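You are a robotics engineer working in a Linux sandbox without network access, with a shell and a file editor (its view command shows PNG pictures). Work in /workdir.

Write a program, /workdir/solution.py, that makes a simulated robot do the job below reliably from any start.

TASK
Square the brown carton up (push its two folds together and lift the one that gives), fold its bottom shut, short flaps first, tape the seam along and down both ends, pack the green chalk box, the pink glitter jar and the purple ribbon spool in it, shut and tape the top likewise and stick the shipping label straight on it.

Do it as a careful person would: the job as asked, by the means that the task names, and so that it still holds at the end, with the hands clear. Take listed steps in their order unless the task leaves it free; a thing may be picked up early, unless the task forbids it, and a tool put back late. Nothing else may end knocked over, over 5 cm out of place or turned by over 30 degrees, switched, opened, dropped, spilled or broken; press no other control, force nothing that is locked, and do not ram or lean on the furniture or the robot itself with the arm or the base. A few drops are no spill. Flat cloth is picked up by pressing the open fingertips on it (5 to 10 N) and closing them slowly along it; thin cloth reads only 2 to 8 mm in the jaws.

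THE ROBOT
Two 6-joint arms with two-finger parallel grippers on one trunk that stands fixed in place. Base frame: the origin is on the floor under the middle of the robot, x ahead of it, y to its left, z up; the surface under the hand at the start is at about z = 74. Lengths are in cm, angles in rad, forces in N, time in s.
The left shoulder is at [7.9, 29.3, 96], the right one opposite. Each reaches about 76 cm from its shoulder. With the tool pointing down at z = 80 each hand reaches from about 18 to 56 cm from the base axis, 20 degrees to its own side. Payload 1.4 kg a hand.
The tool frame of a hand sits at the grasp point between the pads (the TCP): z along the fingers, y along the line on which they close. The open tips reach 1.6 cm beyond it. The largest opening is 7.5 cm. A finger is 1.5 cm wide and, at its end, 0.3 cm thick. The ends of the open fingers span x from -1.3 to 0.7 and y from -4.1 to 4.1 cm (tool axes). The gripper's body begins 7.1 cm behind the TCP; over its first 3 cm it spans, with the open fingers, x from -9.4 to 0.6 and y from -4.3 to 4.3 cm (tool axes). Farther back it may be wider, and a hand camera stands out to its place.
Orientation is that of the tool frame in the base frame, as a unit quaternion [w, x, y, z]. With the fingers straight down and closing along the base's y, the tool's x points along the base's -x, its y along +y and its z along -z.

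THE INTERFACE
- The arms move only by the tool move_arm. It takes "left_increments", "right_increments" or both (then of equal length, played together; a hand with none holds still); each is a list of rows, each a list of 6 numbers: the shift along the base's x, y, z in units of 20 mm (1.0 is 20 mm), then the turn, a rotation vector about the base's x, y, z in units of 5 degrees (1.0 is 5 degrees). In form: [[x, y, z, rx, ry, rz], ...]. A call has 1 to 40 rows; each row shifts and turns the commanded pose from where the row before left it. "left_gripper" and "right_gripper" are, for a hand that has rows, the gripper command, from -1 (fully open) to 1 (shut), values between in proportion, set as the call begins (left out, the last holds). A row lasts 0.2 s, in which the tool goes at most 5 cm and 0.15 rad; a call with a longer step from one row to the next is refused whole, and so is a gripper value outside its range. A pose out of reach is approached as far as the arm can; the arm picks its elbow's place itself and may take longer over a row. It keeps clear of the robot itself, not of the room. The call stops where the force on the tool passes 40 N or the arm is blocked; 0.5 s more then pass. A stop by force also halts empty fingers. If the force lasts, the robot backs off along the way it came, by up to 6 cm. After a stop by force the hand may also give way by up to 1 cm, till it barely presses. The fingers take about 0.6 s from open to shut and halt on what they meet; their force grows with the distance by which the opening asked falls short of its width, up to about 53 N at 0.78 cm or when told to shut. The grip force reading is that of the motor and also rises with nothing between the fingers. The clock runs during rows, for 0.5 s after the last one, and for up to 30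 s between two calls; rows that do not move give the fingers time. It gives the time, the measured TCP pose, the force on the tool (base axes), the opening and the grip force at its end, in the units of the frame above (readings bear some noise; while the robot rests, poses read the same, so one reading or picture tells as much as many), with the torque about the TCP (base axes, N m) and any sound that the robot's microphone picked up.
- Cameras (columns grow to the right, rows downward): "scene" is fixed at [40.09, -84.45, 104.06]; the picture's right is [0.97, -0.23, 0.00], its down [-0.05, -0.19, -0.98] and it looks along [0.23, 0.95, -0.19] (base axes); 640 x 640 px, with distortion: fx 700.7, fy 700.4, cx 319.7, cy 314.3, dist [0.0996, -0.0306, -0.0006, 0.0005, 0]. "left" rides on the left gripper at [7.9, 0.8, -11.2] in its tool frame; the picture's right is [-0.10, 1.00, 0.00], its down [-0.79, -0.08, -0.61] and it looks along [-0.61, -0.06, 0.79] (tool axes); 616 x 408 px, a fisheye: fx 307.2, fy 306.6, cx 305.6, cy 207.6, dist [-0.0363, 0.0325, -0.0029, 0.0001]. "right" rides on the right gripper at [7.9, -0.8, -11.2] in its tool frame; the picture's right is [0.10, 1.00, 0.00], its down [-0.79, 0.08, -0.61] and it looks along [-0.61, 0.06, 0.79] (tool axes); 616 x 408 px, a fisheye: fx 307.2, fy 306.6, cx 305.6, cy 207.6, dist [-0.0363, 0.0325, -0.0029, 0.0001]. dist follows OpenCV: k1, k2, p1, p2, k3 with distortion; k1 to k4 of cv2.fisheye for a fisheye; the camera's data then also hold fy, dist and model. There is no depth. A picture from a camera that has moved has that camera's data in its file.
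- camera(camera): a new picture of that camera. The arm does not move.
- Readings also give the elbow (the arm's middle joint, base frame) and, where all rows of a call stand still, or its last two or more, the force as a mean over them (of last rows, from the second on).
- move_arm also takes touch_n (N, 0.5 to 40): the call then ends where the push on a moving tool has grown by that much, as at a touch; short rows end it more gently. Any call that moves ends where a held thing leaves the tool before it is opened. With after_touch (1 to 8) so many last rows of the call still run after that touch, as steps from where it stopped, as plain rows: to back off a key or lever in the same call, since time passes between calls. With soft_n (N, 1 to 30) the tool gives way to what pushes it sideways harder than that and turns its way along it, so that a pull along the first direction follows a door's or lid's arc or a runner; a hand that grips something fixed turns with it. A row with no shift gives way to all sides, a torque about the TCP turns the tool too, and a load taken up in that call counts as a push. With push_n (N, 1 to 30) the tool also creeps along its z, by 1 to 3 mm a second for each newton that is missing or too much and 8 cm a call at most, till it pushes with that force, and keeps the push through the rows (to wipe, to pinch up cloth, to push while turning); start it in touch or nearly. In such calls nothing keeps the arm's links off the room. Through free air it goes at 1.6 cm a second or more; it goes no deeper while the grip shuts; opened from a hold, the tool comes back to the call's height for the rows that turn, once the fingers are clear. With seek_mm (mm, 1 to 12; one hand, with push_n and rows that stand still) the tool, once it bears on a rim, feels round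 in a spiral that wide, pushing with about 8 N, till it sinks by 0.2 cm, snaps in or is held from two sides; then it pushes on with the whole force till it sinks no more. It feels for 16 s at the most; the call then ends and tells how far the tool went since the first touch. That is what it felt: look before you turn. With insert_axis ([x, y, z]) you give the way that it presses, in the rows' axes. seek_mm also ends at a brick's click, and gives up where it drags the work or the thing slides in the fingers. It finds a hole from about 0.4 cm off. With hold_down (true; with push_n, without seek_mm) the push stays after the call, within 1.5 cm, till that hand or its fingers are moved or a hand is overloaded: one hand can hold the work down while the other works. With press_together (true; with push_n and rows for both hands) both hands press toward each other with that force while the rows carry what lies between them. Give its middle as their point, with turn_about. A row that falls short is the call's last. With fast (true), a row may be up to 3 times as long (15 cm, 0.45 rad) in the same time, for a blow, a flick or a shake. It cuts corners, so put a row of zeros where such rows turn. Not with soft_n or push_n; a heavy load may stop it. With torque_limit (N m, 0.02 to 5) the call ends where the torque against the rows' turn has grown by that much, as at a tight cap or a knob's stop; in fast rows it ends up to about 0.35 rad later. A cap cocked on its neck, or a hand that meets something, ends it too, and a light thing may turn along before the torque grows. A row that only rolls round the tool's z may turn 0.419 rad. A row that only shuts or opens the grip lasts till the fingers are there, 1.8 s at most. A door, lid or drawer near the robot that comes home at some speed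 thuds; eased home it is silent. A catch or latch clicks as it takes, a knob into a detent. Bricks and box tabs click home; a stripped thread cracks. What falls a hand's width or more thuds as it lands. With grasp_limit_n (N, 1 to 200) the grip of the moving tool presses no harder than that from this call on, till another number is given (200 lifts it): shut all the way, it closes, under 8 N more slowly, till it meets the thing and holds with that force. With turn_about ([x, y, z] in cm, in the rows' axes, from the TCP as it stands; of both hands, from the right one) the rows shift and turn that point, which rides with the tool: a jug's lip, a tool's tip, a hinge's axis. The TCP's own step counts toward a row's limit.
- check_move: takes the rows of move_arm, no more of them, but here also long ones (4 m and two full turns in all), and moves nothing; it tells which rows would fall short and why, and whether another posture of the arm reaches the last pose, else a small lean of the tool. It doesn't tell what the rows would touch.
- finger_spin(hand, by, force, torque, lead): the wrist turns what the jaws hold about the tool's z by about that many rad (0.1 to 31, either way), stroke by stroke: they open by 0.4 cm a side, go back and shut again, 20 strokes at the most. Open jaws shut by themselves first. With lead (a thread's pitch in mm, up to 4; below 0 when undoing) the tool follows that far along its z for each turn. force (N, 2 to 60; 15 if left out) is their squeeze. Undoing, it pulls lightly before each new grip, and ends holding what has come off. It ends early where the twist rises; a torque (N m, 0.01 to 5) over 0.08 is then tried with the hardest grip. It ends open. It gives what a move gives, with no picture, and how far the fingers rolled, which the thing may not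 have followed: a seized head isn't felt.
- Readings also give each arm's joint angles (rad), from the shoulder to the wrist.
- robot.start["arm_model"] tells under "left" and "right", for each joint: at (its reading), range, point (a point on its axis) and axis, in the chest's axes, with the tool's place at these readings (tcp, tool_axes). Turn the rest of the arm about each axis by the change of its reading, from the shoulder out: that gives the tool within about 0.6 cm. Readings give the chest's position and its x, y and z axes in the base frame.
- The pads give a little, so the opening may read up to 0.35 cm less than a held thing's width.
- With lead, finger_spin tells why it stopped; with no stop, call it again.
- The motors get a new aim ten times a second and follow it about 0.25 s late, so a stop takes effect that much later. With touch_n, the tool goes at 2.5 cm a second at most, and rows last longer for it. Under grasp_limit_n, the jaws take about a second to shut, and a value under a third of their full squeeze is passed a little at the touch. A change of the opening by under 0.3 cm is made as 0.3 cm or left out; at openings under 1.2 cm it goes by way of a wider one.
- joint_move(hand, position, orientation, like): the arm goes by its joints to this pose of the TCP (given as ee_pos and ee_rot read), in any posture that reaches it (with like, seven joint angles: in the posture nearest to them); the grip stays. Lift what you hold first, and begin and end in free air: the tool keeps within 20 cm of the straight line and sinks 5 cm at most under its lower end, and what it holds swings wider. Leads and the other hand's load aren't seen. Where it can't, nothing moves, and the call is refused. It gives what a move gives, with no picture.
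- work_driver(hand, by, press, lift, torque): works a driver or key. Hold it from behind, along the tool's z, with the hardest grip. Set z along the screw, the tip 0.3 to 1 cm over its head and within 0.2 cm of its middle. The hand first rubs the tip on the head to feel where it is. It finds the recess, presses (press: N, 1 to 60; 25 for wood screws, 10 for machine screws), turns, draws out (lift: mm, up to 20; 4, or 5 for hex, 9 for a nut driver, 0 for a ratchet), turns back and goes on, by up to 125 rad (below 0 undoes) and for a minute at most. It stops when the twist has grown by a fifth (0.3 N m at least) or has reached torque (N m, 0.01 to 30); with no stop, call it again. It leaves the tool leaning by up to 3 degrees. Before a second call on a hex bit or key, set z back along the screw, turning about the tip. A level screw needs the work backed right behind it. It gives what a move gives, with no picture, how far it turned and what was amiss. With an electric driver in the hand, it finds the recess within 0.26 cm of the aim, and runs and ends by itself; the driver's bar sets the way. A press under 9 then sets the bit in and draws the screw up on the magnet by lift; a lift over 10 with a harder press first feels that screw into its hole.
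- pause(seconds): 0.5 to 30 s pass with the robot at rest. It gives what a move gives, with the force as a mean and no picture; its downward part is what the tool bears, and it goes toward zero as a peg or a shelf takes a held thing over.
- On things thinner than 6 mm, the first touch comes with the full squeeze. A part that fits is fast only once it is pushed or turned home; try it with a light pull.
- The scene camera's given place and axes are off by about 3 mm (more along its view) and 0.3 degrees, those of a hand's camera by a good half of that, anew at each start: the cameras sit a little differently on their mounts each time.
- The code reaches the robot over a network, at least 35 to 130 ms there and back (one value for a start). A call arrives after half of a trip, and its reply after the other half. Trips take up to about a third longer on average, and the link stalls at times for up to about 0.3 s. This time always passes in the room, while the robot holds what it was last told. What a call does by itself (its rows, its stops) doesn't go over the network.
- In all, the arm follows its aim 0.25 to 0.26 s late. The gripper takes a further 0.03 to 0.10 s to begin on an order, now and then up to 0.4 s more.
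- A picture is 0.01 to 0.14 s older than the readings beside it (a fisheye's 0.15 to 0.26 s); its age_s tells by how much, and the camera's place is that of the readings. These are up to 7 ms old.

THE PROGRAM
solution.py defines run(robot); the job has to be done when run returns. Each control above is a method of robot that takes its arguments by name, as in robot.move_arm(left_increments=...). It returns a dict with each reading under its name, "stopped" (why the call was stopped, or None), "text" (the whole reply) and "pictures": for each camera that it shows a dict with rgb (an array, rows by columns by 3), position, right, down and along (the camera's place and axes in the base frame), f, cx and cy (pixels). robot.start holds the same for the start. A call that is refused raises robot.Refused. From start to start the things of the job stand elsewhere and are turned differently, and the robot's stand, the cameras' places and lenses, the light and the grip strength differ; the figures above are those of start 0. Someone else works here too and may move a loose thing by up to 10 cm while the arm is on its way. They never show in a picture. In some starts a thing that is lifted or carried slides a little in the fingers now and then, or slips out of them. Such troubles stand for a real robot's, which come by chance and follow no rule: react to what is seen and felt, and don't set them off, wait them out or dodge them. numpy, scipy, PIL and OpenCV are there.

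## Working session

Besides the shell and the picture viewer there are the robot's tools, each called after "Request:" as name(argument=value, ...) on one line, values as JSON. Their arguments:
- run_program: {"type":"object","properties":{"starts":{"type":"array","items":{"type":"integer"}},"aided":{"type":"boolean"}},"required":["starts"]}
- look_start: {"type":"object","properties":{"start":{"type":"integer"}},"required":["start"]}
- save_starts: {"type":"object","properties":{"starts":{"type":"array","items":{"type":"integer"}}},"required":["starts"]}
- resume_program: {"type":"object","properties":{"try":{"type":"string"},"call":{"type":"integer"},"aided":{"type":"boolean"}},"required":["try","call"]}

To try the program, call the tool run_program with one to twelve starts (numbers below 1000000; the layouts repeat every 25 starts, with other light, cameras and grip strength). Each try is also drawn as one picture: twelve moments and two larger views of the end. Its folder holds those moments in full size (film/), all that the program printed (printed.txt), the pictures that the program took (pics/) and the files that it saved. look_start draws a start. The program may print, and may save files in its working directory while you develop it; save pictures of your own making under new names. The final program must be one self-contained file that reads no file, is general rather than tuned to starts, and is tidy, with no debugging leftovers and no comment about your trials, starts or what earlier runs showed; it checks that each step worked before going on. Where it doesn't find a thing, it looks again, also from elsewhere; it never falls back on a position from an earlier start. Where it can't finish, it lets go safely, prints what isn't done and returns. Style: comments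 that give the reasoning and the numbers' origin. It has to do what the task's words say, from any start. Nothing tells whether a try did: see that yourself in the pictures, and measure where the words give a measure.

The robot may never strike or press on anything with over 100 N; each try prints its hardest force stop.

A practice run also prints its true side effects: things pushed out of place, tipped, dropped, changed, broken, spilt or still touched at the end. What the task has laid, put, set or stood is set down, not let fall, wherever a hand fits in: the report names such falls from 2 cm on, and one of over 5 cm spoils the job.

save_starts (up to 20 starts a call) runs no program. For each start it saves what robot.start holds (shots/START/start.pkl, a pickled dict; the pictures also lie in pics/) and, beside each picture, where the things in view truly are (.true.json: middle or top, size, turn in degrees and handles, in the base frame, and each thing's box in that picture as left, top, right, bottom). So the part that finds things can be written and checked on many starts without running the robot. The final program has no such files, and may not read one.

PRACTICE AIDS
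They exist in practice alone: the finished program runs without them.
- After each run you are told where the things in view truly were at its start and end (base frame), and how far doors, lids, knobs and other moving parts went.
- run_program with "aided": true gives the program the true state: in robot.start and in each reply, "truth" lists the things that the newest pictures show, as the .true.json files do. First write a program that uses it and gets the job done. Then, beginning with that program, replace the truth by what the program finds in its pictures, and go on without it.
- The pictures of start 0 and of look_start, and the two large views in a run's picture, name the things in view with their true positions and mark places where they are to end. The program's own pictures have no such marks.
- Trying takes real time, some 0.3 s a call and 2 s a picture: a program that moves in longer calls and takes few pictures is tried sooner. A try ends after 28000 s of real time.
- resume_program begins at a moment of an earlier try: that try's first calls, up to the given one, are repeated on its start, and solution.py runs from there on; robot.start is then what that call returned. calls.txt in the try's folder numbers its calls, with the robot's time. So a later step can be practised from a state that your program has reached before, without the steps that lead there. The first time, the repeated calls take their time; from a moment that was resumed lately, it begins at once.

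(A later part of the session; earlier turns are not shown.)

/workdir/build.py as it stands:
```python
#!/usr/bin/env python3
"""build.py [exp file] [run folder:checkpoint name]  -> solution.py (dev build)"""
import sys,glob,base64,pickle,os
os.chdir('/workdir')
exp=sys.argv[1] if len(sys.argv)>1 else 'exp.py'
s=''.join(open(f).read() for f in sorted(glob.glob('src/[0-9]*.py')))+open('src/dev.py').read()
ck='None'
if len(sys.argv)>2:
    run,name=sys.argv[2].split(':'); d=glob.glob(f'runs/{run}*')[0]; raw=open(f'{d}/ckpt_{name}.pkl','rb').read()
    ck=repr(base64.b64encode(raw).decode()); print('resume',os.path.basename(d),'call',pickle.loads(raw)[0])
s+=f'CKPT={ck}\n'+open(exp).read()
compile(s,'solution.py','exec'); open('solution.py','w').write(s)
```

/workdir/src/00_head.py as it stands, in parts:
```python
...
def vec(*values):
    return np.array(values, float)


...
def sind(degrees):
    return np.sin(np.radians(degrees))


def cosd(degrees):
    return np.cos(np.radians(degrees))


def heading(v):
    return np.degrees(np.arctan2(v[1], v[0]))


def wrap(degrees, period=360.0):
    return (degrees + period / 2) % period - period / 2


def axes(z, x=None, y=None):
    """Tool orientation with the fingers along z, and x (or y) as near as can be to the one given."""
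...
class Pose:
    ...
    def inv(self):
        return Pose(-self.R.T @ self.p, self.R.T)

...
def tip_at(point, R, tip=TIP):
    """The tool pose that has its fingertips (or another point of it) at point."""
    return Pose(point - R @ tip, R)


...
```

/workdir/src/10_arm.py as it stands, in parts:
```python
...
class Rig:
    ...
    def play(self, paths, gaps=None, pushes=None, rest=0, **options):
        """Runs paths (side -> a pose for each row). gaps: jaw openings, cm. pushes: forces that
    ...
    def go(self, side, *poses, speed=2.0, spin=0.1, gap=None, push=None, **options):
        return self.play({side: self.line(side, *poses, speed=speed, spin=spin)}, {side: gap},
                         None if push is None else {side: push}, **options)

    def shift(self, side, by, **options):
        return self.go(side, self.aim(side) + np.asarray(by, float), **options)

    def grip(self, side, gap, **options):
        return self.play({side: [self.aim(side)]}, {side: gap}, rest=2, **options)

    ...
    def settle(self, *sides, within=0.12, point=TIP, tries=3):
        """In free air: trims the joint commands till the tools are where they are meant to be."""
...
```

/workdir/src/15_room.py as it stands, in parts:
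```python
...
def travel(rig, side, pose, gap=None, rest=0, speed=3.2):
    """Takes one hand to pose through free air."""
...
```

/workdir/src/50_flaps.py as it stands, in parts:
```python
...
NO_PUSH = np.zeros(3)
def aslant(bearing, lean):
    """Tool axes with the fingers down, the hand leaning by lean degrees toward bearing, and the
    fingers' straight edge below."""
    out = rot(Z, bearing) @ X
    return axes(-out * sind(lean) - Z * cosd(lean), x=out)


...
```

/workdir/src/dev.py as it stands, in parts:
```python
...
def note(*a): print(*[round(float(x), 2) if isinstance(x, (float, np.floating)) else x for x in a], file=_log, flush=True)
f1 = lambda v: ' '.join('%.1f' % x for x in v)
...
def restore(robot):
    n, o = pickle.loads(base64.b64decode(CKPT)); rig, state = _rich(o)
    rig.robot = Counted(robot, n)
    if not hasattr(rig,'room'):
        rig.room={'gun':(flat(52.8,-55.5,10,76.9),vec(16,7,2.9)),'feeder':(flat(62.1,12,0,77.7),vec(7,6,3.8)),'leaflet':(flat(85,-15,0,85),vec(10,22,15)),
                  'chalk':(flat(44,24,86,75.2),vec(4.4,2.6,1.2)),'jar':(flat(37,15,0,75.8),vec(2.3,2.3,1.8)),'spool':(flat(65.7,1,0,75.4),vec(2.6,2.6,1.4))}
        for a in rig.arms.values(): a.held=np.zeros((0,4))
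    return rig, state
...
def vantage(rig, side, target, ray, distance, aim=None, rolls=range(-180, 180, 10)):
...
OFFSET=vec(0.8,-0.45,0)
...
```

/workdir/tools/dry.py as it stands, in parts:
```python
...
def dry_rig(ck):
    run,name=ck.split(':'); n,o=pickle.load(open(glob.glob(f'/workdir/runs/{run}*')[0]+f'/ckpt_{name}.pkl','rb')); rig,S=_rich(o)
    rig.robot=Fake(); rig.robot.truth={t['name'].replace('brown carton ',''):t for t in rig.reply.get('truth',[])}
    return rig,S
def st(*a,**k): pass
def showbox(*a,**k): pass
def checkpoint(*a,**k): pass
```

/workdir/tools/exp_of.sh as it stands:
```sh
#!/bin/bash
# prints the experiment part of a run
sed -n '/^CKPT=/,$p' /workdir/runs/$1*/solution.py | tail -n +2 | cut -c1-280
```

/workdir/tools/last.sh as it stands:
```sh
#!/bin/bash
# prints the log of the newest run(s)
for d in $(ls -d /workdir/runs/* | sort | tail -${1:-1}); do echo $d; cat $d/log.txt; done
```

Request:
resume_program(try="063_start8", call=330, aided=true)

```text
start 8: the program ran to its end; ended at 727 s after 15 calls; force stops 0; side effects: prize label is still touched; picture: runs/064_start8/film.png
truly, at the start (base frame, cm): brown carton middle [47.0, -15.0, 74.2], turned -90.0 degrees; green chalk box middle [43.2, 24.5, 75.2], turned 86.0 degrees; brown carton inside top [42.5, -15.0, 81.3], turned -90.0 degrees; pink glitter jar middle [36.2, 15.4, 75.8], turned -156.0 degrees; purple ribbon spool middle [64.9, 1.5, 75.4], turned -24.0 degrees; shipping label middle [58.8, 12.5, 81.5], turned -90.0 degrees; brown carton left bottom flap middle [38.8, -12.0, 74.8], turned to 0.0 degrees (shut 90.0, open 0.0); brown carton front bottom flap middle [38.4, -15.0, 74.2], turned to 0.0 degrees (shut 90.0, open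 0.0); brown carton left wall middle [47.0, -12.0, 74.8], turned to 2.0 degrees (shut 90.0, open 0.0); brown carton back bottom flap middle [38.4, -29.0, 75.1], turned to 0.0 degrees (shut 90.0, open 0.0); brown carton back wall middle [47.0, -29.0, 75.1], turned to 178.0 degrees (shut 90.0, open 0.0); brown carton left top flap middle [55.2, -12.0, 74.8], turned to 0.0 degrees (shut 90.0, open 0.0); label feeder middle [62.1, 12.5, 77.7], turned -90.0 degrees; brown carton front top flap middle [55.6, -15.0, 74.2], turned to 0.0 degrees (shut 90.0, open 0.0); brown carton back top flap middle [55.6, -29.0, 75.1], turned to 0.0 degrees (shut 90.0, open 0.0)
truly, at the end (base frame, cm): brown carton middle [51.4, -8.9, 79.2], turned -43.0 degrees; purple ribbon spool middle [64.9, 1.5, 75.4], turned -24.0 degrees; shipping label middle [49.2, 12.6, 85.2], turned -89.0 degrees; brown carton front top flap middle [49.0, -11.5, 84.3], turned to 90.4 degrees (shut 90.0, open 0.0); brown carton left top flap middle [42.0, -9.8, 83.8], turned to 92.0 degrees (shut 90.0, open 0.0); brown carton right top flap middle [51.5, -19.0, 83.7], turned to 93.0 degrees (shut 90.0, open 0.0); brown carton back top flap middle [44.6, -17.2, 84.3], turned to 90.3 degrees (shut 90.0, open 0.0); brown carton left wall middle [39.3, -7.5, 79.2], turned to 87.2 degrees (shut 90.0, open 0.0); label feeder middle [62.1, 12.5, 77.7], turned -90.0 degrees; brown carton right wall middle [54.3, -21.3, 79.2], turned to 87.2 degrees (shut 90.0, open 0.0); brown carton back wall middle [42.1, -19.9, 79.2], turned to 92.8 degrees (shut 90.0, open 0.0); leaflet middle [84.4, -22.0, 87.3], turned -90.0 degrees
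truly, parts that move: brown carton left bottom flap turns from 90 (shut) to 0 (open) degrees: 0 at the start, 0 to 89.7 on the way, 89.7 at the end; brown carton front bottom flap turns from 90 (shut) to 0 (open) degrees: 0 at the start, 0 to 90 on the way, 90 at the end; brown carton left wall turns from 90 (shut) to 0 (open) degrees: 2 at the start, 2 to 87.3 on the way, 87.2 at the end; brown carton back bottom flap turns from 90 (shut) to 0 (open) degrees: 0 at the start, 0 to 0 on the way, 0 at the end; brown carton back wall turns from 90 (shut) to 0 (open) degrees: 178 at the start, 92.7 to 178 on the way, 92.8 at the end; brown carton left top flap turns from 90 (shut) to 0 (open) degrees: 0 at the start, 0 to 92.1 on the way, 92 at the end; brown carton front top flap turns from 90 (shut) to 0 (open) degrees: 0 at the start, 0 to 90.4 on the way, 90.4 at the end; brown carton back top flap turns from 90 (shut) to 0 (open) degrees: 0 at the start, 0 to 90.4 on the way, 90.3 at the end
```

```bash
cd /workdir && tools/last.sh | cut -c1-150; cat > tools/crop.py <<'E'
import sys,cv2,numpy as np
# crop.py out cols scale x0,y0,x1,y1 files
out,cols,sc,box,*fs=sys.argv[1:]; cols=int(cols); x0,y0,x1,y1=map(int,box.split(','))
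ims=[cv2.resize(cv2.imread(f)[y0:y1,x0:x1],None,fx=float(sc),fy=float(sc),interpolation=cv2.INTER_CUBIC) for f in fs]
ims+= [ims[0]*0]*(-len(ims)%cols)
cv2.imwrite(out,np.vstack([np.hstack(ims[i:i+cols]) for i in range(0,len(ims),cols)]))
E
R=runs/064_start8; python3 tools/crop.py /tmp/m.png 3 1.2 130,20,490,300 $R/v_1.png $R/v_2.png $R/v_3.png $R/v_4.png $R/v_1l.png $R/v_4l.png
```

```text
/workdir/runs/064_start8
#336 at l tip 56.4 12.0 82.0 lag -0.0 -0.0 0.5 (0 0 0) F (-2 1 3) g 2.5
  #338  label 59.6 12.1 81.5 -90.0 0 [81.4, 81.6] [6.2, 10.0, 0.0] in hand -0.1 0.4 4.8
#339 shut l tip 56.5 12.0 82.1 lag 0.1 -0.0 0.6 (0 0 0) F (-2 0 2) g 0.03
  #340  label 59.7 12.1 81.9 -90.0 0 [81.5, 82.4] [6.2, 10.0, 0.0] in hand -0.1 0.6 4.7
#341 peel l tip 52.2 12.2 83.0 lag -0.2 0.2 -0.0 (1 1 0) F (3 -1 -3) g 0.03
  #342  label 55.4 12.2 82.4 -90.0 10 [81.5, 83.2] [6.2, 10.0, 0.0] in hand -0.2 0.3 4.8
#343 off l tip 47.2 12.3 87.0 lag -0.2 0.2 0.0 (0 0 0) F (2 0 -3) g 0.03
  #345  label 50.0 12.2 85.2 -89.0 26 [83.2, 87.1] [6.2, 10.0, 0.0] in hand -0.2 -1.0 4.7
CKPT label 345 726.9
```

View /tmp/m.png

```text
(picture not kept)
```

```bash
cd /workdir; cat > exp.py <<'E'
def lab(rig,L,tag=''):
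    t=rig.robot.truth.get('shipping label')
    if t: note(f'  #{rig.robot.n}',tag,'label',f1(L.inv()(vec(*t['centre'])+OFFSET)),'yaw',wrap(t['yaw']+90-heading(L.R[:,0]),180),t['tilt'],t['foot_top_z'],{k:v for k,v in t.items() if k not in ('name','centre','yaw','tilt','foot_top_z','size','box')})
def body(rig,L):
    y=3.2
    def at(x,z,pitch=15): return L@tip_at(vec(x,y,z),axes(vec(-cosd(pitch),0,-sind(pitch)),y=Z))
    def thumb(x,z,yy=y): return L@tip_at(vec(x,yy,z),aslant(150,30),vec(0.5,0,1.6))
    travel(rig,'right',vantage(rig,'right',L(vec(0,3,1)),L.R@vec(0.7,-0.6,-0.55),28),gap=7.5,rest=2)
    travel(rig,'left',at(2.8,7)); rig.settle('left'); st(rig,'over','left'); shot(rig,'right','1'); lab(rig,L)
    rig.go('left',at(2.8,3.5),speed=0.5,rest=2); st(rig,'3.5','left'); shot(rig,'right','2'); lab(rig,L)
    rig.go('left',at(3.1,1.2),speed=0.4,rest=2); st(rig,'1.2','left'); shot(rig,'right','3'); lab(rig,L)
    checkpoint('laid',rig,L=L)
    travel(rig,'right',thumb(-3.5,4),gap=3.0); rig.go('right',thumb(-3.5,0),speed=0.6); rig.play({'right':[thumb(-3.5,0)]*3},pushes={'right':-6*Z}); st(rig,'thumb','right'); shot(rig,'right','4'); lab(rig,L)
    rig.grip('left',1.5); st(rig,'open','left'); shot(rig,'right','5'); lab(rig,L)
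    rig.go('left',at(8,2.0),speed=0.5,rest=2); st(rig,'away','left'); shot(rig,'right','6'); lab(rig,L); showbox(rig)
    checkpoint('free',rig,L=L)
    travel(rig,'left',vantage(rig,'left',L(vec(2,3,0)),L.R@vec(-1,0,-0.7),26),gap=7.5,rest=2); shot(rig,'left','7')
    rig.go('right',thumb(4,0),speed=0.6); st(rig,'wipe','right'); shot(rig,'left','8'); lab(rig,L); showbox(rig)
    rig.play({'right':[thumb(4,0)]*2},pushes={'right':NO_PUSH}); rig.shift('right',5*Z); shot(rig,'left','9'); lab(rig,L); showbox(rig)
def experiment(robot):
    rig,S=restore(robot); body(rig,S['L'])
E
cat > /tmp/d.py <<'E'
exec(open('/workdir/tools/dry.py').read()); exec(open('/workdir/exp.py').read())
def shot(*a): pass
def lab(*a): pass
rig,S=dry_rig('064:label'); body(rig,S['L'])
E
python3 /tmp/d.py; ./build.py exp.py 064:label
```

```text
  dry#3 body:11  l m=0.58 carton=0.2
  dry#5 body:13  r m=0.17 carton=0.1
  dry#6 body:13  r m=0.20 carton=0.1
  dry#7 body:14  l m=0.58 carton=-0.5
  dry#8 body:15  l m=0.55 carton=-0.5
  dry#9 body:17  l m=0.59 carton=0.4
  dry#10 body:18  r m=0.21 arm=-2.0 carton=0.1
  dry#11 body:19  r m=0.36 arm=-2.0 carton=0.1
  dry#12 body:19  r m=0.33 arm=-3.8
resume 064_start8 call 345
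```

```bash
cd /workdir && sed -i "s/L(vec(2,3,0)),L.R@vec(-1,0,-0.7),26)/L(vec(3,3,0)),L.R@vec(-1,0.3,-0.55),33)/" exp.py && python3 /tmp/d.py | tail -4; ./build.py exp.py 064:label
```

```text
  dry#8 body:15  l m=0.55 carton=-0.5
  dry#9 body:17  l m=0.59 carton=0.4
  dry#10 body:18  r m=0.21 carton=0.1
  dry#11 body:19  r m=0.36 carton=0.1
resume 064_start8 call 345
```

Request:
resume_program(try="064_start8", call=345, aided=true)

```text
start 8: the program ran to its end; ended at 774 s after 27 calls; force stops 0; side effects: none; picture: runs/065_start8/film.png
truly, at the start (base frame, cm): brown carton middle [47.0, -15.0, 74.2], turned -90.0 degrees; green chalk box middle [43.2, 24.5, 75.2], turned 86.0 degrees; brown carton inside top [42.5, -15.0, 81.3], turned -90.0 degrees; pink glitter jar middle [36.2, 15.4, 75.8], turned -156.0 degrees; purple ribbon spool middle [64.9, 1.5, 75.4], turned -24.0 degrees; shipping label middle [58.8, 12.5, 81.5], turned -90.0 degrees; brown carton left bottom flap middle [38.8, -12.0, 74.8], turned to 0.0 degrees (shut 90.0, open 0.0); brown carton front bottom flap middle [38.4, -15.0, 74.2], turned to 0.0 degrees (shut 90.0, open 0.0); brown carton left wall middle [47.0, -12.0, 74.8], turned to 2.0 degrees (shut 90.0, open 0.0); brown carton back bottom flap middle [38.4, -29.0, 75.1], turned to 0.0 degrees (shut 90.0, open 0.0); brown carton back wall middle [47.0, -29.0, 75.1], turned to 178.0 degrees (shut 90.0, open 0.0); brown carton left top flap middle [55.2, -12.0, 74.8], turned to 0.0 degrees (shut 90.0, open 0.0); label feeder middle [62.1, 12.5, 77.7], turned -90.0 degrees; brown carton front top flap middle [55.6, -15.0, 74.2], turned to 0.0 degrees (shut 90.0, open 0.0); brown carton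 back top flap middle [55.6, -29.0, 75.1], turned to 0.0 degrees (shut 90.0, open 0.0)
truly, at the end (base frame, cm): brown carton middle [48.4, -5.1, 79.2], turned -45.0 degrees; purple ribbon spool middle [64.9, 1.5, 75.4], turned -24.0 degrees; shipping label middle [41.3, -13.3, 84.5], turned -133.0 degrees; brown carton back top flap middle [41.2, -13.2, 84.3], turned to 90.2 degrees (shut 90.0, open 0.0); brown carton right top flap middle [48.1, -15.2, 83.7], turned to 93.0 degrees (shut 90.0, open 0.0); brown carton front top flap middle [45.9, -7.7, 84.3], turned to 90.3 degrees (shut 90.0, open 0.0); brown carton left top flap middle [39.0, -5.6, 83.8], turned to 92.0 degrees (shut 90.0, open 0.0); brown carton back wall middle [38.7, -15.7, 79.2], turned to 92.8 degrees (shut 90.0, open 0.0); brown carton right wall middle [50.8, -17.7, 79.2], turned to 87.2 degrees (shut 90.0, open 0.0); brown carton left wall middle [36.4, -3.2, 79.2], turned to 87.2 degrees (shut 90.0, open 0.0); brown carton right bottom flap middle [48.1, -15.2, 74.5], turned to 89.7 degrees (shut 90.0, open 0.0); label feeder middle [62.1, 12.5, 77.7], turned -90.0 degrees; blue tape gun middle [43.4, -52.2, 76.9], turned 60.0 degrees; leaflet middle [84.4, -22.0, 87.3], turned -90.0 degrees
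truly, parts that move: brown carton left bottom flap turns from 90 (shut) to 0 (open) degrees: 0 at the start, 0 to 0 on the way, 0 at the end; brown carton front bottom flap turns from 90 (shut) to 0 (open) degrees: 0 at the start, 0 to 90 on the way, 90 at the end; brown carton left wall turns from 90 (shut) to 0 (open) degrees: 2 at the start, 2 to 87.2 on the way, 87.2 at the end; brown carton back bottom flap turns from 90 (shut) to 0 (open) degrees: 0 at the start, 0 to 0 on the way, 0 at the end; brown carton back wall turns from 90 (shut) to 0 (open) degrees: 178 at the start, 92.8 to 178 on the way, 92.8 at the end; brown carton left top flap turns from 90 (shut) to 0 (open) degrees: 0 at the start, 0 to 92 on the way, 92 at the end; brown carton front top flap turns from 90 (shut) to 0 (open) degrees: 0 at the start, 0 to 90.4 on the way, 90.3 at the end; brown carton back top flap turns from 90 (shut) to 0 (open) degrees: 0 at the start, 0 to 90.3 on the way, 90.2 at the end
```

```bash
cd /workdir && tools/last.sh | cut -c1-150; R=$(ls -d runs/* | tail -1); python3 tools/crop.py /tmp/m.png 3 1.1 130,20,490,280 $R/v_[1-9].png
```

```text
/workdir/runs/065_start8
#351 over l tip 43.4 -15.4 91.7 lag 0.0 -0.0 0.2 (0 0 0) F (-2 2 2) g 0.03
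  #352  label -0.5 3.8 5.2 yaw 0.0 26 [87.7, 91.7] {}
#353 3.5 l tip 43.4 -15.3 88.3 lag -0.0 0.0 0.2 (1 0 0) F (-2 2 1) g 0.03
  #354  label -0.4 3.7 1.8 yaw 1.0 24 [84.5, 88.2] {}
#355 1.2 l tip 43.3 -15.2 86.0 lag 0.1 -0.1 0.2 (0 0 0) F (0 0 2) g 0.03
  #356  label -0.5 3.7 0.7 yaw 1.0 6 [84.5, 85.9] {}
CKPT laid 356 746.6
#360 thumb r tip 48.3 -19.1 85.0 lag 0.4 -0.1 0.2 (0 0 1) F (6 0 11) g 3.06
  #361  label -0.5 3.7 0.5 yaw 1.0 7 [84.5, 85.8] {}
#362 open l tip 43.3 -15.2 86.0 lag 0.1 -0.1 0.3 (0 -1 0) F (0 0 2) g 1.51
  #363  label -0.3 3.7 0.4 yaw 1.0 7 [84.5, 85.3] {}
#364 away l tip 39.6 -11.9 86.3 lag 0.1 -0.1 -0.2 (0 0 0) F (2 -1 -3) g 1.53
  #365  label -0.3 3.7 0.2 yaw 1.0 6 [84.5, 85.0] {}
  #365  box 47.5 -14.8 79.2 yaw 138 z 0.0 0.0 10.0 bT=90 fT=90 lT=92 rB=90 rT=93 rW=87
CKPT free 365 764.0
#368 wipe r tip 44.6 -15.1 85.1 lag 2.3 -1.1 0.3 (-1 -4 0) F (0 -3 8) g 3.06
  #369  label 4.8 2.9 0.2 yaw -1.0 4 [84.5, 84.8] {}
  #369  box 44.4 -10.9 79.2 yaw 136 z -0.0 0.0 10.0 bT=90 fT=90 lT=92 rB=90 rT=93 rW=87
  #372  label 4.8 2.9 -0.0 yaw -1.0 0 [84.5, 84.6] {}
  #372  box 44.4 -10.9 79.2 yaw 136 z 0.0 0.0 10.0 bT=90 fT=90 lT=92 rB=90 rT=93 rW=87
```

View /tmp/m.png

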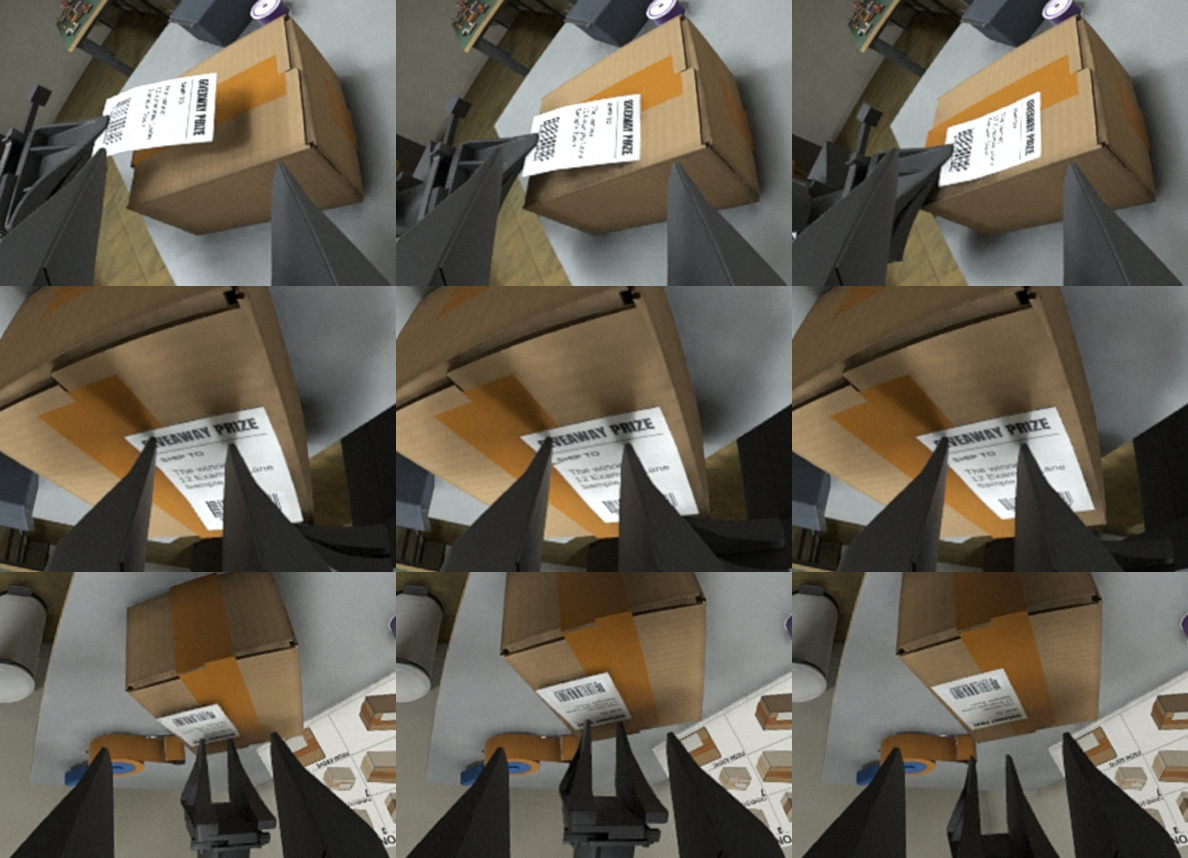

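```bash
cd /workdir; tools/exp_of.sh 065 > tools/label_exp.txt; python3 - <<'E'
import cv2,numpy as np
ims=[cv2.resize(cv2.imread(f'/workdir/shots/{k}/pics/000_scene.png'),(300,300),interpolation=cv2.INTER_AREA) for k in range(25)]
for k,im in enumerate(ims): cv2.putText(im,str(k),(3,16),0,0.6,(0,255,255),2)
cv2.imwrite('/tmp/m.png',np.vstack([np.hstack(ims[i:i+5]) for i in range(0,25,5)]))
E
```

```text
(no output)
```

View /tmp/m.png

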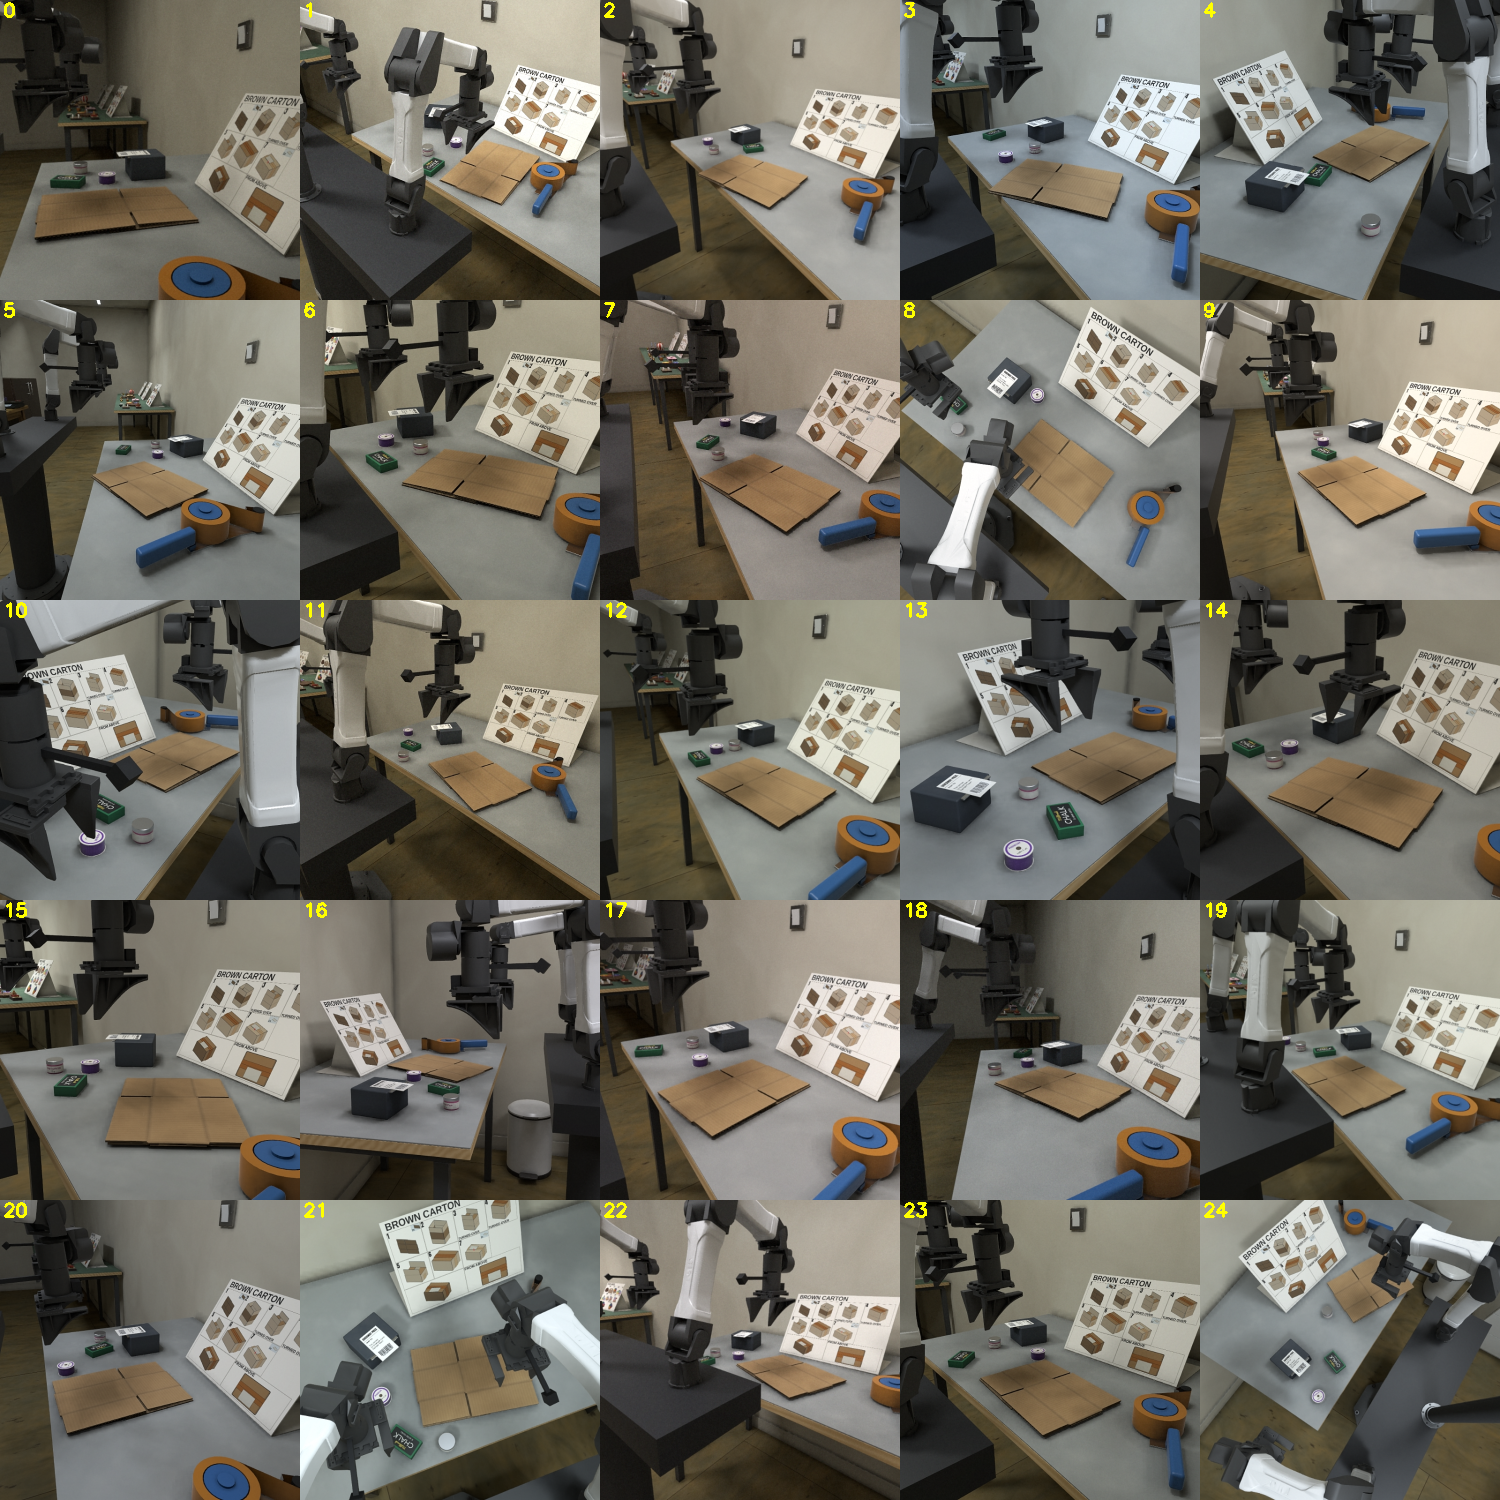

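```bash
cd /workdir && for r in 016 017 025; do tools/exp_of.sh $r; echo ---; done; cut -c1-150 runs/017*/log.txt | sed 's/np.float64//g' | head -48
```

```text
def run(robot):
    rig,S=restore(robot); C=S['carton']; u=C.R[:,0]; v=C.R[:,1]
    R=rot(Y,-15)@DOWN; a=C((0,3,0))
    rig.play({'right':rig.swing('right',tip_at(a+Z*8,R))},{'right':7.5})
    rig.go('right',tip_at(a+Z*0.6,R),speed=1); st(rig,'on','right')
    rig.play({'right':[rig.aim('right')]*3},None,{'right':-4*Z}); st(rig,'press','right'); angles(rig,'scene')
    rig.shift('right',(-4,10,0),speed=1); st(rig,'dragged','right')
    rig.shift('right',(0,0,8),push=(0,0,0)); angles(rig,'scene')
    rig.play({'right':rig.swing('right',tip_at(vec(40,-25,92),rot(Y,-10)@DOWN))},rest=2)
    angles(rig,'scene'); T=true_flat(rig); note(T.p,heading(T.R[:,0]))
    C=flat(*(T.p[:2]+(0.77,-0.45)),heading(T.R[:,0])-0.84)
    checkpoint('moved',rig,carton=C)
    u=C.R[:,0]; v=C.R[:,1]
    t=45
    R={'left':rot(Z,10)@axes(-u*cosd(t)-Z*sind(t),x=v),'right':rot(Z,-10)@axes(u*cosd(t)-Z*sind(t),x=v)}
    def P(s,x,z): return tip_at(C((x,0,z)),R[s])
    rig.play({'left':rig.swing('left',P('left',19,6)),'right':rig.swing('right',P('right',-19,6))},{'left':0,'right':0.6})
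    def both(xl,zl,xr,zr,F=0,speed=0.5,rest=0,g=None):
        rig.play({'left':rig.line('left',P('left',xl,zl),speed=speed),'right':rig.line('right',P('right',xr,zr),speed=speed)},{'right':g},{'left':-u*F-0.1*F*Z,'right':u*F-0.1*F*Z},rest=rest)
    for g in (0.7,1.0):
        both(19.5,2,-19.5,2,speed=1,g=g,rest=3); both(19,-0.6,-19,-0.4,speed=0.4); st(rig,'table')
        z0={s:rig.where(s)(TIP)[2]-TABLE for s in SIDES}; zl,zr=z0['left']-0.5,z0['right']-0.5
        both(15,zl,-15,zr,speed=0.3); st(rig,'touch'); rig.look('right'); rig.look('left')
        x={s:C.inv()(rig.where(s)(TIP))[0] for s in SIDES}; note(x)
        if x['left']-x['right']<32.5: continue
        both(x['left'],zl,x['right'],zr,F=8,speed=0.3); st(rig,'F8');  angles(rig,'scene')
        for F in (16,24,30):
            rig.play({s:[rig.aim(s)]*5 for s in SIDES},None,{'left':-u*F-0.1*F*Z,'right':u*F-0.1*F*Z}); st(rig,'F%d'%F); angles(rig)
            if np.linalg.norm(rig.lag('left')-rig.lag('right'))>7: return
        both(x['left'],zl,x['right']+0.2,zr+2.5,F=30,speed=0.4); st(rig,'lift'); angles(rig); rig.look('right'); rig.look('left')
        if rig.robot.truth['left wall']['now']>5: return
        both(x['left'],zl,x['right'],zr,F=30,speed=0.4)
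        rig.play({s:[rig.aim(s)]*5 for s in SIDES},None,{'left':-u*0,'right':u*0}); angles(rig)
---
def run(robot):
    rig,S=restore(robot); C=S['carton']; u=C.R[:,0]; v=C.R[:,1]
    t=45
    R={'left':rot(Z,10)@axes(-u*cosd(t)-Z*sind(t),x=v),'right':rot(Z,-10)@axes(u*cosd(t)-Z*sind(t),x=v)}
    def P(s,x,z): return tip_at(C((x,0,z)),R[s])
    rig.play({'left':rig.swing('left',P('left',19,6)),'right':rig.swing('right',P('right',-19,6))},{'left':0,'right':0.7})
    def both(xl,zl,xr,zr,F=0,speed=0.5,rest=0,g=None):
        rig.play({'left':rig.line('left',P('left',xl,zl),speed=speed),'right':rig.line('right',P('right',xr,zr),speed=speed)},{'right':g},{'left':-u*F-0.1*F*Z,'right':u*F-0.1*F*Z},rest=rest)
    both(19.5,2,-19.5,2,speed=1,rest=1); both(19,-0.6,-19,-0.4,speed=0.4)
    z0={s:rig.where(s)(TIP)[2]-TABLE for s in SIDES}; zl,zr=z0['left']-0.5,z0['right']-0.5
    both(15,zl,-15,zr,speed=0.3); st(rig,'touch')
    x={s:C.inv()(rig.where(s)(TIP))[0] for s in SIDES}
    rig.look('scene')
    for F in (4,8,12,16,20,25,30):
        both(x['left'],zl,x['right'],zr,F=F,speed=0.3,rest=2)
        both(x['left'],zl,x['right']+0.2,zr+2.5,F=F,speed=0.4); st(rig,'lift%d'%F,'right'); angles(rig)
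        if rig.robot.truth['left wall']['now']>4: break
    def arc(th): return P('right',x['right']+14*(1-cosd(th)),z0['right']+14*sind(th)-0.5-min(1,th/60))
    def to(a,b,F):
        d=unit(u*(20+14*cosd(b))-Z*14*sind(b))
        rig.play({'left':[rig.aim('left')],'right':[arc(k) for k in np.linspace(a,b,int(abs(b-a)/4)+2)[1:]]},None,{'left':-u*F*d@u*u*1-Z*1 if 0 else -u*F*(d@u)-Z,'right':d*F}); st(rig,'arc%d'%b); angles(rig)
    to(10,20,8); to(20,40,4); to(40,60,3); to(60,90,2); rig.look('scene'); rig.look('left'); rig.look('right')
    checkpoint('sq',rig,carton=C,x=x,z0=z0)
    a=90
    for top in (90,110,130):
        if top>90: to(a,top,2)
        to(top,top-20,0); to(top-20,top-45,0); a=top-45
        rig.robot.pause(seconds=3); angles(rig,'scene')
---
def run(robot):
    rig,S=restore(robot); C=S['carton']; u=C.R[:,0]; v=C.R[:,1]; x=S['x']; z0=S['z0']
    t=45
    R={'left':rot(Z,10)@axes(-u*cosd(t)-Z*sind(t),x=v),'right':rot(Z,-10)@axes(u*cosd(t)-Z*sind(t),x=v)}
    def P(s,x,z): return tip_at(C((x,0,z)),R[s])
    def arc(th): return P('right',x['right']+14*(1-cosd(th))+1.0,0.7+14*sind(th)-1.2)
    def to(a,b,F):
        rig.play({'right':[arc(k) for k in np.linspace(a,b,int(abs(b-a)/3)+2)[1:]]},None,{'right':F}); st(rig,'arc%d'%b,'right'); angles(rig)
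    rig.look('scene')
    rig.go('right',arc(90)+Z*1.2,gap=3.5,speed=0.5,rest=1); st(rig,'open','right'); angles(rig)
    to(90,90,1*u-8*Z); shot(rig,'right')
    to(90,102,1*u-10*Z)
    rig.go('left',rig.aim('left')+(4*u+0.5*Z),push=(0,0,0)); angles(rig)
    rig.go('left',rig.aim('left')+(12*u+12*Z))
    to(102,125,-7*Z); to(125,150,-4*Z); shot(rig,'right')
    to(150,110,0*Z); to(110,85,0*Z); rig.shift('right',-3*u+3*Z); 
    rig.robot.pause(seconds=5); angles(rig,'scene')
    checkpoint('tube',rig)
---
  STOP 51 stopped in row 11 (left hand): the force on the tool passed its limit at 40 N (the readings are from after the stop); the commanded pose is 
#51 touch l tip 46.3 3.8 74.3 lag 0.0 0.0 0.0 (0 0 0) F (2 -1 -1) g 0.0
#51 touch r tip 44.2 -30.9 74.4 lag 0.0 0.0 0.0 (0 0 0) F (-1 1 0) g 0.72
#54 lift4 r tip 43.7 -30.6 76.1 lag -0.1 0.0 -0.2 (0 0 0) F (1 -7 -2) g 0.68
  #54  bB=0 bT=0 bW=178 fB=0.1 fT=0 lB=0 lT=0 lW=2 rB=0 rW=2 None
#56 lift8 r tip 43.6 -30.7 75.9 lag -0.1 -0.0 -0.5 (0 -1 0) F (2 -10 -4) g 0.65
  #56  bB=0 bT=0 bW=178 fB=0.1 fT=0 lB=0 lT=0 lW=2.1 rB=0 rW=2.1 None
#58 lift12 r tip 43.6 -30.7 76.0 lag -0.2 -0.0 -0.3 (0 0 1) F (1 -14 -1) g 0.62
  #58  bB=0 bT=0 bW=172 fB=0.1 fT=0 lB=0 lT=0 lW=8.3 rB=0 rW=8.3 None
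#59 arc20 l tip 45.9 3.8 73.8 lag -0.0 -0.1 0.5 (-1 0 0) F (-3 9 5) g 0.0
#59 arc20 r tip 43.6 -30.5 77.7 lag -0.2 -0.4 -0.6 (-1 0 0) F (2 -11 -1) g 0.65
  #59  bB=0 bT=0 bW=171 fB=0.1 fT=0 lB=0 lT=0 lW=8.9 rB=0 rW=8.9 None
#60 arc40 l tip 45.9 3.8 73.9 lag -0.0 -0.0 0.6 (-1 0 0) F (0 5 6) g 0.0
#60 arc40 r tip 44.1 -29.7 81.2 lag 0.1 -2.1 -0.9 (-4 -1 0) F (4 -12 0) g 0.65
  #60  bB=0 bT=0 bW=171 fB=0.1 fT=0 lB=0 lT=0 lW=8.9 rB=0 rW=8.9 None
#61 arc60 l tip 46.0 4.0 73.9 lag 0.0 0.1 0.5 (-1 0 0) F (-2 3 6) g 0.0
#61 arc60 r tip 44.9 -25.3 84.8 lag 0.7 -1.4 -0.2 (-3 -2 -1) F (3 -7 3) g 0.69
  #61  bB=0 bT=0 bW=128 fB=0.1 fT=0 lB=0 lT=0 lW=51.5 rB=0 rW=51.5 None
#62 arc90 l tip 46.0 4.0 73.9 lag 0.0 0.1 0.5 (-1 0 0) F (0 2 6) g 0.0
#62 arc90 r tip 45.3 -16.6 87.9 lag 0.7 0.3 1.1 (1 -2 0) F (5 -2 4) g 0.73
  #62  bB=0 bT=0 bW=88.2 fB=0.1 fT=0 lB=0 lT=0 lW=91.8 rB=0 rW=91.8 None
CKPT sq 65 109.3
#66 arc70 l tip 46.0 3.9 73.9 lag 0.1 0.1 0.6 (-1 0 0) F (1 2 4) g 0.0
#66 arc70 r tip 44.9 -21.8 86.8 lag 0.6 -0.1 0.8 (1 -2 0) F (-2 0 2) g 0.72
  #66  bB=0 bT=0 bW=111 fB=0.3 fT=0 lB=0 lT=0 lW=69.1 rB=0 rT=-0 rW=69.1 ([44.5, -5.9, 74.3], -92.0, 1)
#67 arc45 l tip 46.0 4.0 73.9 lag 0.1 0.1 0.5 (-1 0 0) F (-3 2 6) g 0.0
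#67 arc45 r tip 44.4 -26.8 83.3 lag 0.4 -0.1 0.3 (1 -1 0) F (-1 0 1) g 0.72
  #67  bB=0 bT=0 bW=137 fB=0.3 fT=0 lB=0 lT=0 lW=43 rB=0 rT=-0 rW=43 ([44.5, -5.8, 74.2], -93.0, 0)
  #69  bB=0 bW=137 fB=0.3 fT=0 lB=0 lT=0 lW=42.9 rB=0 rT=-0 rW=42.9 ([44.5, -5.9, 74.2], -93.0, 0)
#70 arc110 l tip 46.1 4.2 73.9 lag 0.1 0.3 0.5 (-1 0 0) F (-3 4 7) g 0.0
#70 arc110 r tip 45.1 -11.4 87.0 lag 0.2 0.7 1.0 (2 -1 1) F (0 0 5) g 0.73
  #70  bB=0 bW=66.2 fB=0.3 fT=0 lB=0 lT=0 lW=114 rB=0 rT=-0 rW=114 ([44.5, -6.0, 74.4], -93.0, 1)
#71 arc90 l tip 46.0 4.0 73.9 lag 0.1 0.1 0.6 (-1 0 0) F (1 1 6) g 0.0
#71 arc90 r tip 44.9 -16.5 87.8 lag 0.3 0.4 1.0 (2 -1 0) F (-3 0 2) g 0.73
  #71  bB=0 bW=88.3 fB=0.3 fT=0 lB=0 lT=0 lW=91.7 rB=0 rT=-0 rW=91.7 ([44.5, -6.0, 74.3], -93.0, 1)
#72 arc65 l tip 46.0 4.0 73.9 lag 0.1 0.1 0.6 (-1 0 0) F (0 0 7) g 0.0
#72 arc65 r tip 44.6 -22.7 86.4 lag 0.3 0.1 0.9 (2 -1 0) F (-3 1 3) g 0.72
  #72  bB=0 bW=116 fB=0.3 fT=0 lB=0 lT=0 lW=64.1 rB=0 rT=-0 rW=64.1 ([44.5, -6.0, 74.2], -93.0, 0)
  #74  bB=0 bT=0 bW=116 fB=0.3 fT=0 lB=0 lT=0 lW=64 rB=0 rT=-0 rW=64 ([44.5, -6.0, 74.2], -93.0, 0)
#75 arc130 l tip 46.1 4.2 73.9 lag 0.2 0.3 0.6 (-1 0 0) F (0 5 2) g 0.0
#75 arc130 r tip 45.5 -9.6 84.9 lag 0.3 -1.7 1.4 (1 0 -2) F (-4 -13 12) g 0.73
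  #75  bB=0 bW=45 fB=0.3 fT=0 lB=0 lT=0 lW=135 rB=0 rT=-0 rW=135 ([44.3, -8.0, 75.0], -93.0, 5)
#76 arc110 l tip 46.0 3.9 73.9 lag 0.0 0.1 0.6 (-1 0 0) F (2 1 5) g 0.0
#76 arc110 r tip 45.1 -11.8 86.3 lag 0.2 0.3 0.3 (1 0 0) F (0 1 -1) g 0.72
  #76  bB=0 bT=0 bW=60.9 fB=0.3 lB=0 lT=0 lW=119 rB=0 rT=-0 rW=119 ([44.2, -7.8, 74.2], -93.0, 0)
#77 arc85 l tip 46.0 3.9 73.9 lag 0.0 0.1 0.6 (-1 0 0) F (0 1 5) g 0.0
#77 arc85 r tip 44.8 -17.5 87.9 lag 0.3 0.6 1.1 (3 -1 1) F (-5 1 1) g 0.72
  #77  bB=0 bT=0 bW=85.5 fB=0.3 lB=0 lT=0 lW=94.5 rB=0 rT=-0 rW=94.5 ([44.2, -7.8, 74.2], -93.0, 0)
```

```bash
cd /workdir && cut -c1-150 runs/025*/log.txt | sed 's/np.float64//g'; tools/exp_of.sh 041; head -16 runs/041*/log.txt | cut -c1-200
```

```text
#67 open r tip 44.6 -15.9 88.3 lag -0.1 0.0 -0.4 (0 0 0) F (-1 -2 -2) g 3.54
  #67  bB=0 bT=0 bW=85.7 fB=0.1 fT=0 lB=0 lT=0 lW=94.3 rB=0 rT=-0 rW=94.3 ([44.1, -5.9, 75.0], -95.0, 3)
#68 arc90 r tip 44.9 -16.1 87.1 lag 0.3 -0.2 -0.4 (-1 -1 0) F (0 -1 10) g 3.58
  #68  bB=0 bT=0 bW=82.5 fB=0.1 fT=0.5 lB=0 lT=0 lW=97.5 rB=0 rT=-0 rW=97.5 ([44.1, -5.9, 74.3], -94.0, 1)
#70 arc102 r tip 44.7 -12.8 86.4 lag -0.1 0.2 -0.8 (0 0 1) F (-4 2 8) g 3.6
  #70  bB=0 bW=68.1 fB=0.1 fT=0.5 lB=0 lT=0 lW=112 rB=0 rT=-0 rW=112 ([44.1, -5.9, 74.4], -94.0, 1)
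  #71  bB=0 bT=0 bW=69.2 fB=0.1 lB=0 lT=0 lW=111 rB=0 rT=-0 rW=111 ([44.1, -5.9, 74.2], -94.0, 0)
#73 arc125 r tip 44.6 -9.3 83.5 lag -0.6 -1.4 -1.5 (-3 2 -1) F (-2 -4 8) g 3.54
  #73  bB=0 bT=-2 bW=45 fB=1.5 fT=0.5 lB=0 lT=5.2 lW=135 rB=0 rT=-0 rW=135 ([43.4, -7.6, 74.3], -97.0, 1)
#74 arc150 r tip 44.4 -6.1 83.1 lag -1.0 -2.3 2.6 (1 5 -1) F (-9 -17 23) g 3.55
  #74  bB=0 bT=-13 bW=45 fB=1.4 fT=0.5 lB=0 lT=19.4 lW=135 rB=0 rT=-0 rW=135 ([42.5, -4.3, 74.2], -104.0, 0)
#76 arc110 r tip 45.1 -11.2 86.6 lag 0.1 -0.1 -0.1 (0 0 0) F (0 1 -1) g 3.54
  #76  bB=0 bT=-1.3 bW=71.3 fT=0.5 lB=0 lT=6.4 lW=109 rB=0 rT=-0 rW=109 ([42.6, -3.7, 74.2], -102.0, 0)
#77 arc85 r tip 44.7 -17.0 87.4 lag 0.1 0.1 -0.1 (0 0 0) F (-5 0 1) g 3.54
  #77  bB=0 bT=-1.3 bW=91.7 fT=0.5 lB=0 lT=6.4 lW=88.3 rB=0 rT=-0 rW=88.3 ([42.6, -3.8, 74.2], -102.0, 0)
  #80  bB=0 bT=-1.3 bW=91.7 lB=0 lT=6.4 lW=88.3 rB=0 rT=-0 rW=88.3 ([42.6, -3.8, 74.2], -102.0, 0)
CKPT tube 80 129.2
def experiment(robot):
    rig,S=restore(robot)
    b=showbox(rig,'','scene')
    rig.shift('right',(0,-4,8))
    stand_up(rig,flat(*b.p[:2],heading(b.R[:,0]),b.p[2]),flat(47,-13,130))
    b=showbox(rig,'stood','scene')
    if b.R[2,2]>-0.9: return
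    checkpoint('stood',rig)
    fold_short(rig,flat(*b.p[:2],heading(b.R[:,0]),91.2))
    b=showbox(rig,'short','scene')
    checkpoint('short',rig)
    fold_long(rig,flat(*b.p[:2],heading(b.R[:,0]),91.2))
    b=showbox(rig,'long','scene')
    checkpoint('long',rig)
  #81  box 43.4 -4.4 81.4 yaw 78 z 9.8 -2.0 0.0 bB=0 bT=-1 fB=1 fT=0 lB=0 lT=6 rB=0 rT=0 rW=88
[(-32, 32, 0, 'left', 130, 1), (148, 32, 90, 'left', 135, 1), (-29, 29, 0, 'right', 55, -1), (126, 26, 76, 'right', 85, -1), (135, 29, 82, 'right', 105, -1), (78, 90, 84, 'right', 115, -1)]
#85 in l tip 36.1 -3.7 88.1 lag -0.0 0.4 -0.4 (-1 0 1) F (-2 1 2) g 6.04
  #85  box 43.4 -4.4 81.4 yaw 78 z 9.8 -2.0 0.0 bB=0 bT=-1 fB=1 fT=0 lB=0 lT=6 rB=0 rT=0 rW=88
#86 shut l tip 36.5 -4.1 91.8 lag 0.4 0.0 1.0 (-2 -4 0) F (0 0 -2) g 0.27
  #86  box 43.0 -4.3 82.4 yaw 79 z 9.8 -1.9 -1.0 bB=-22 bT=-1 fB=1 fT=2 lB=0 lT=6 rB=0 rT=0 rW=85
#87 most l tip 53.1 -8.7 97.1 lag -0.1 0.7 -0.5 (1 0 1) F (4 -3 3) g 0.26
  #88  box 47.3 -12.2 88.6 yaw 131 z 1.3 1.1 -9.9 bB=-8 bT=-1 fB=1 lB=0 lT=6 rB=0 rT=0 rW=85
#89 foot l tip 53.2 -8.8 94.2 lag -0.0 0.6 0.6 (0 -1 1) F (6 -5 5) g 0.26
  #89  box 46.3 -12.4 86.2 yaw 130 z 0.0 -0.1 -10.0 bB=0 bT=-1 fB=1 lB=0 lT=6 rB=0 rT=0 rW=82
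#90 end l tip 53.2 -8.8 94.2 lag -0.0 0.6 0.6 (0 -1 1) F (4 -4 4) g 0.26
  #90  box 46.3 -12.4 86.2 yaw 130 z 0.0 -0.1 -10.0 bB=0 bT=-1 fB=1 lB=0 lT=6 rB=0 rT=0 rW=82
  #91  box 46.3 -12.5 86.1 yaw 130 z 0.0 -0.0 -10.0 bB=-5 bT=-1 fB=1 lB=0 lT=6 rB=0 rT=0 rW=82
  #93 stood box 46.3 -12.5 86.1 yaw 130 z 0.0 -0.0 -10.0 bB=-5 bT=-1 fB=1 lB=0 lT=6 rB=0 rT=0 rW=82
CKPT stood 93 161.8
#96 at l tip 39.2 -3.9 95.5 lag -0.2 0.5 -0.7 (1 0 1) F (-3 2 0) g 0.0
```

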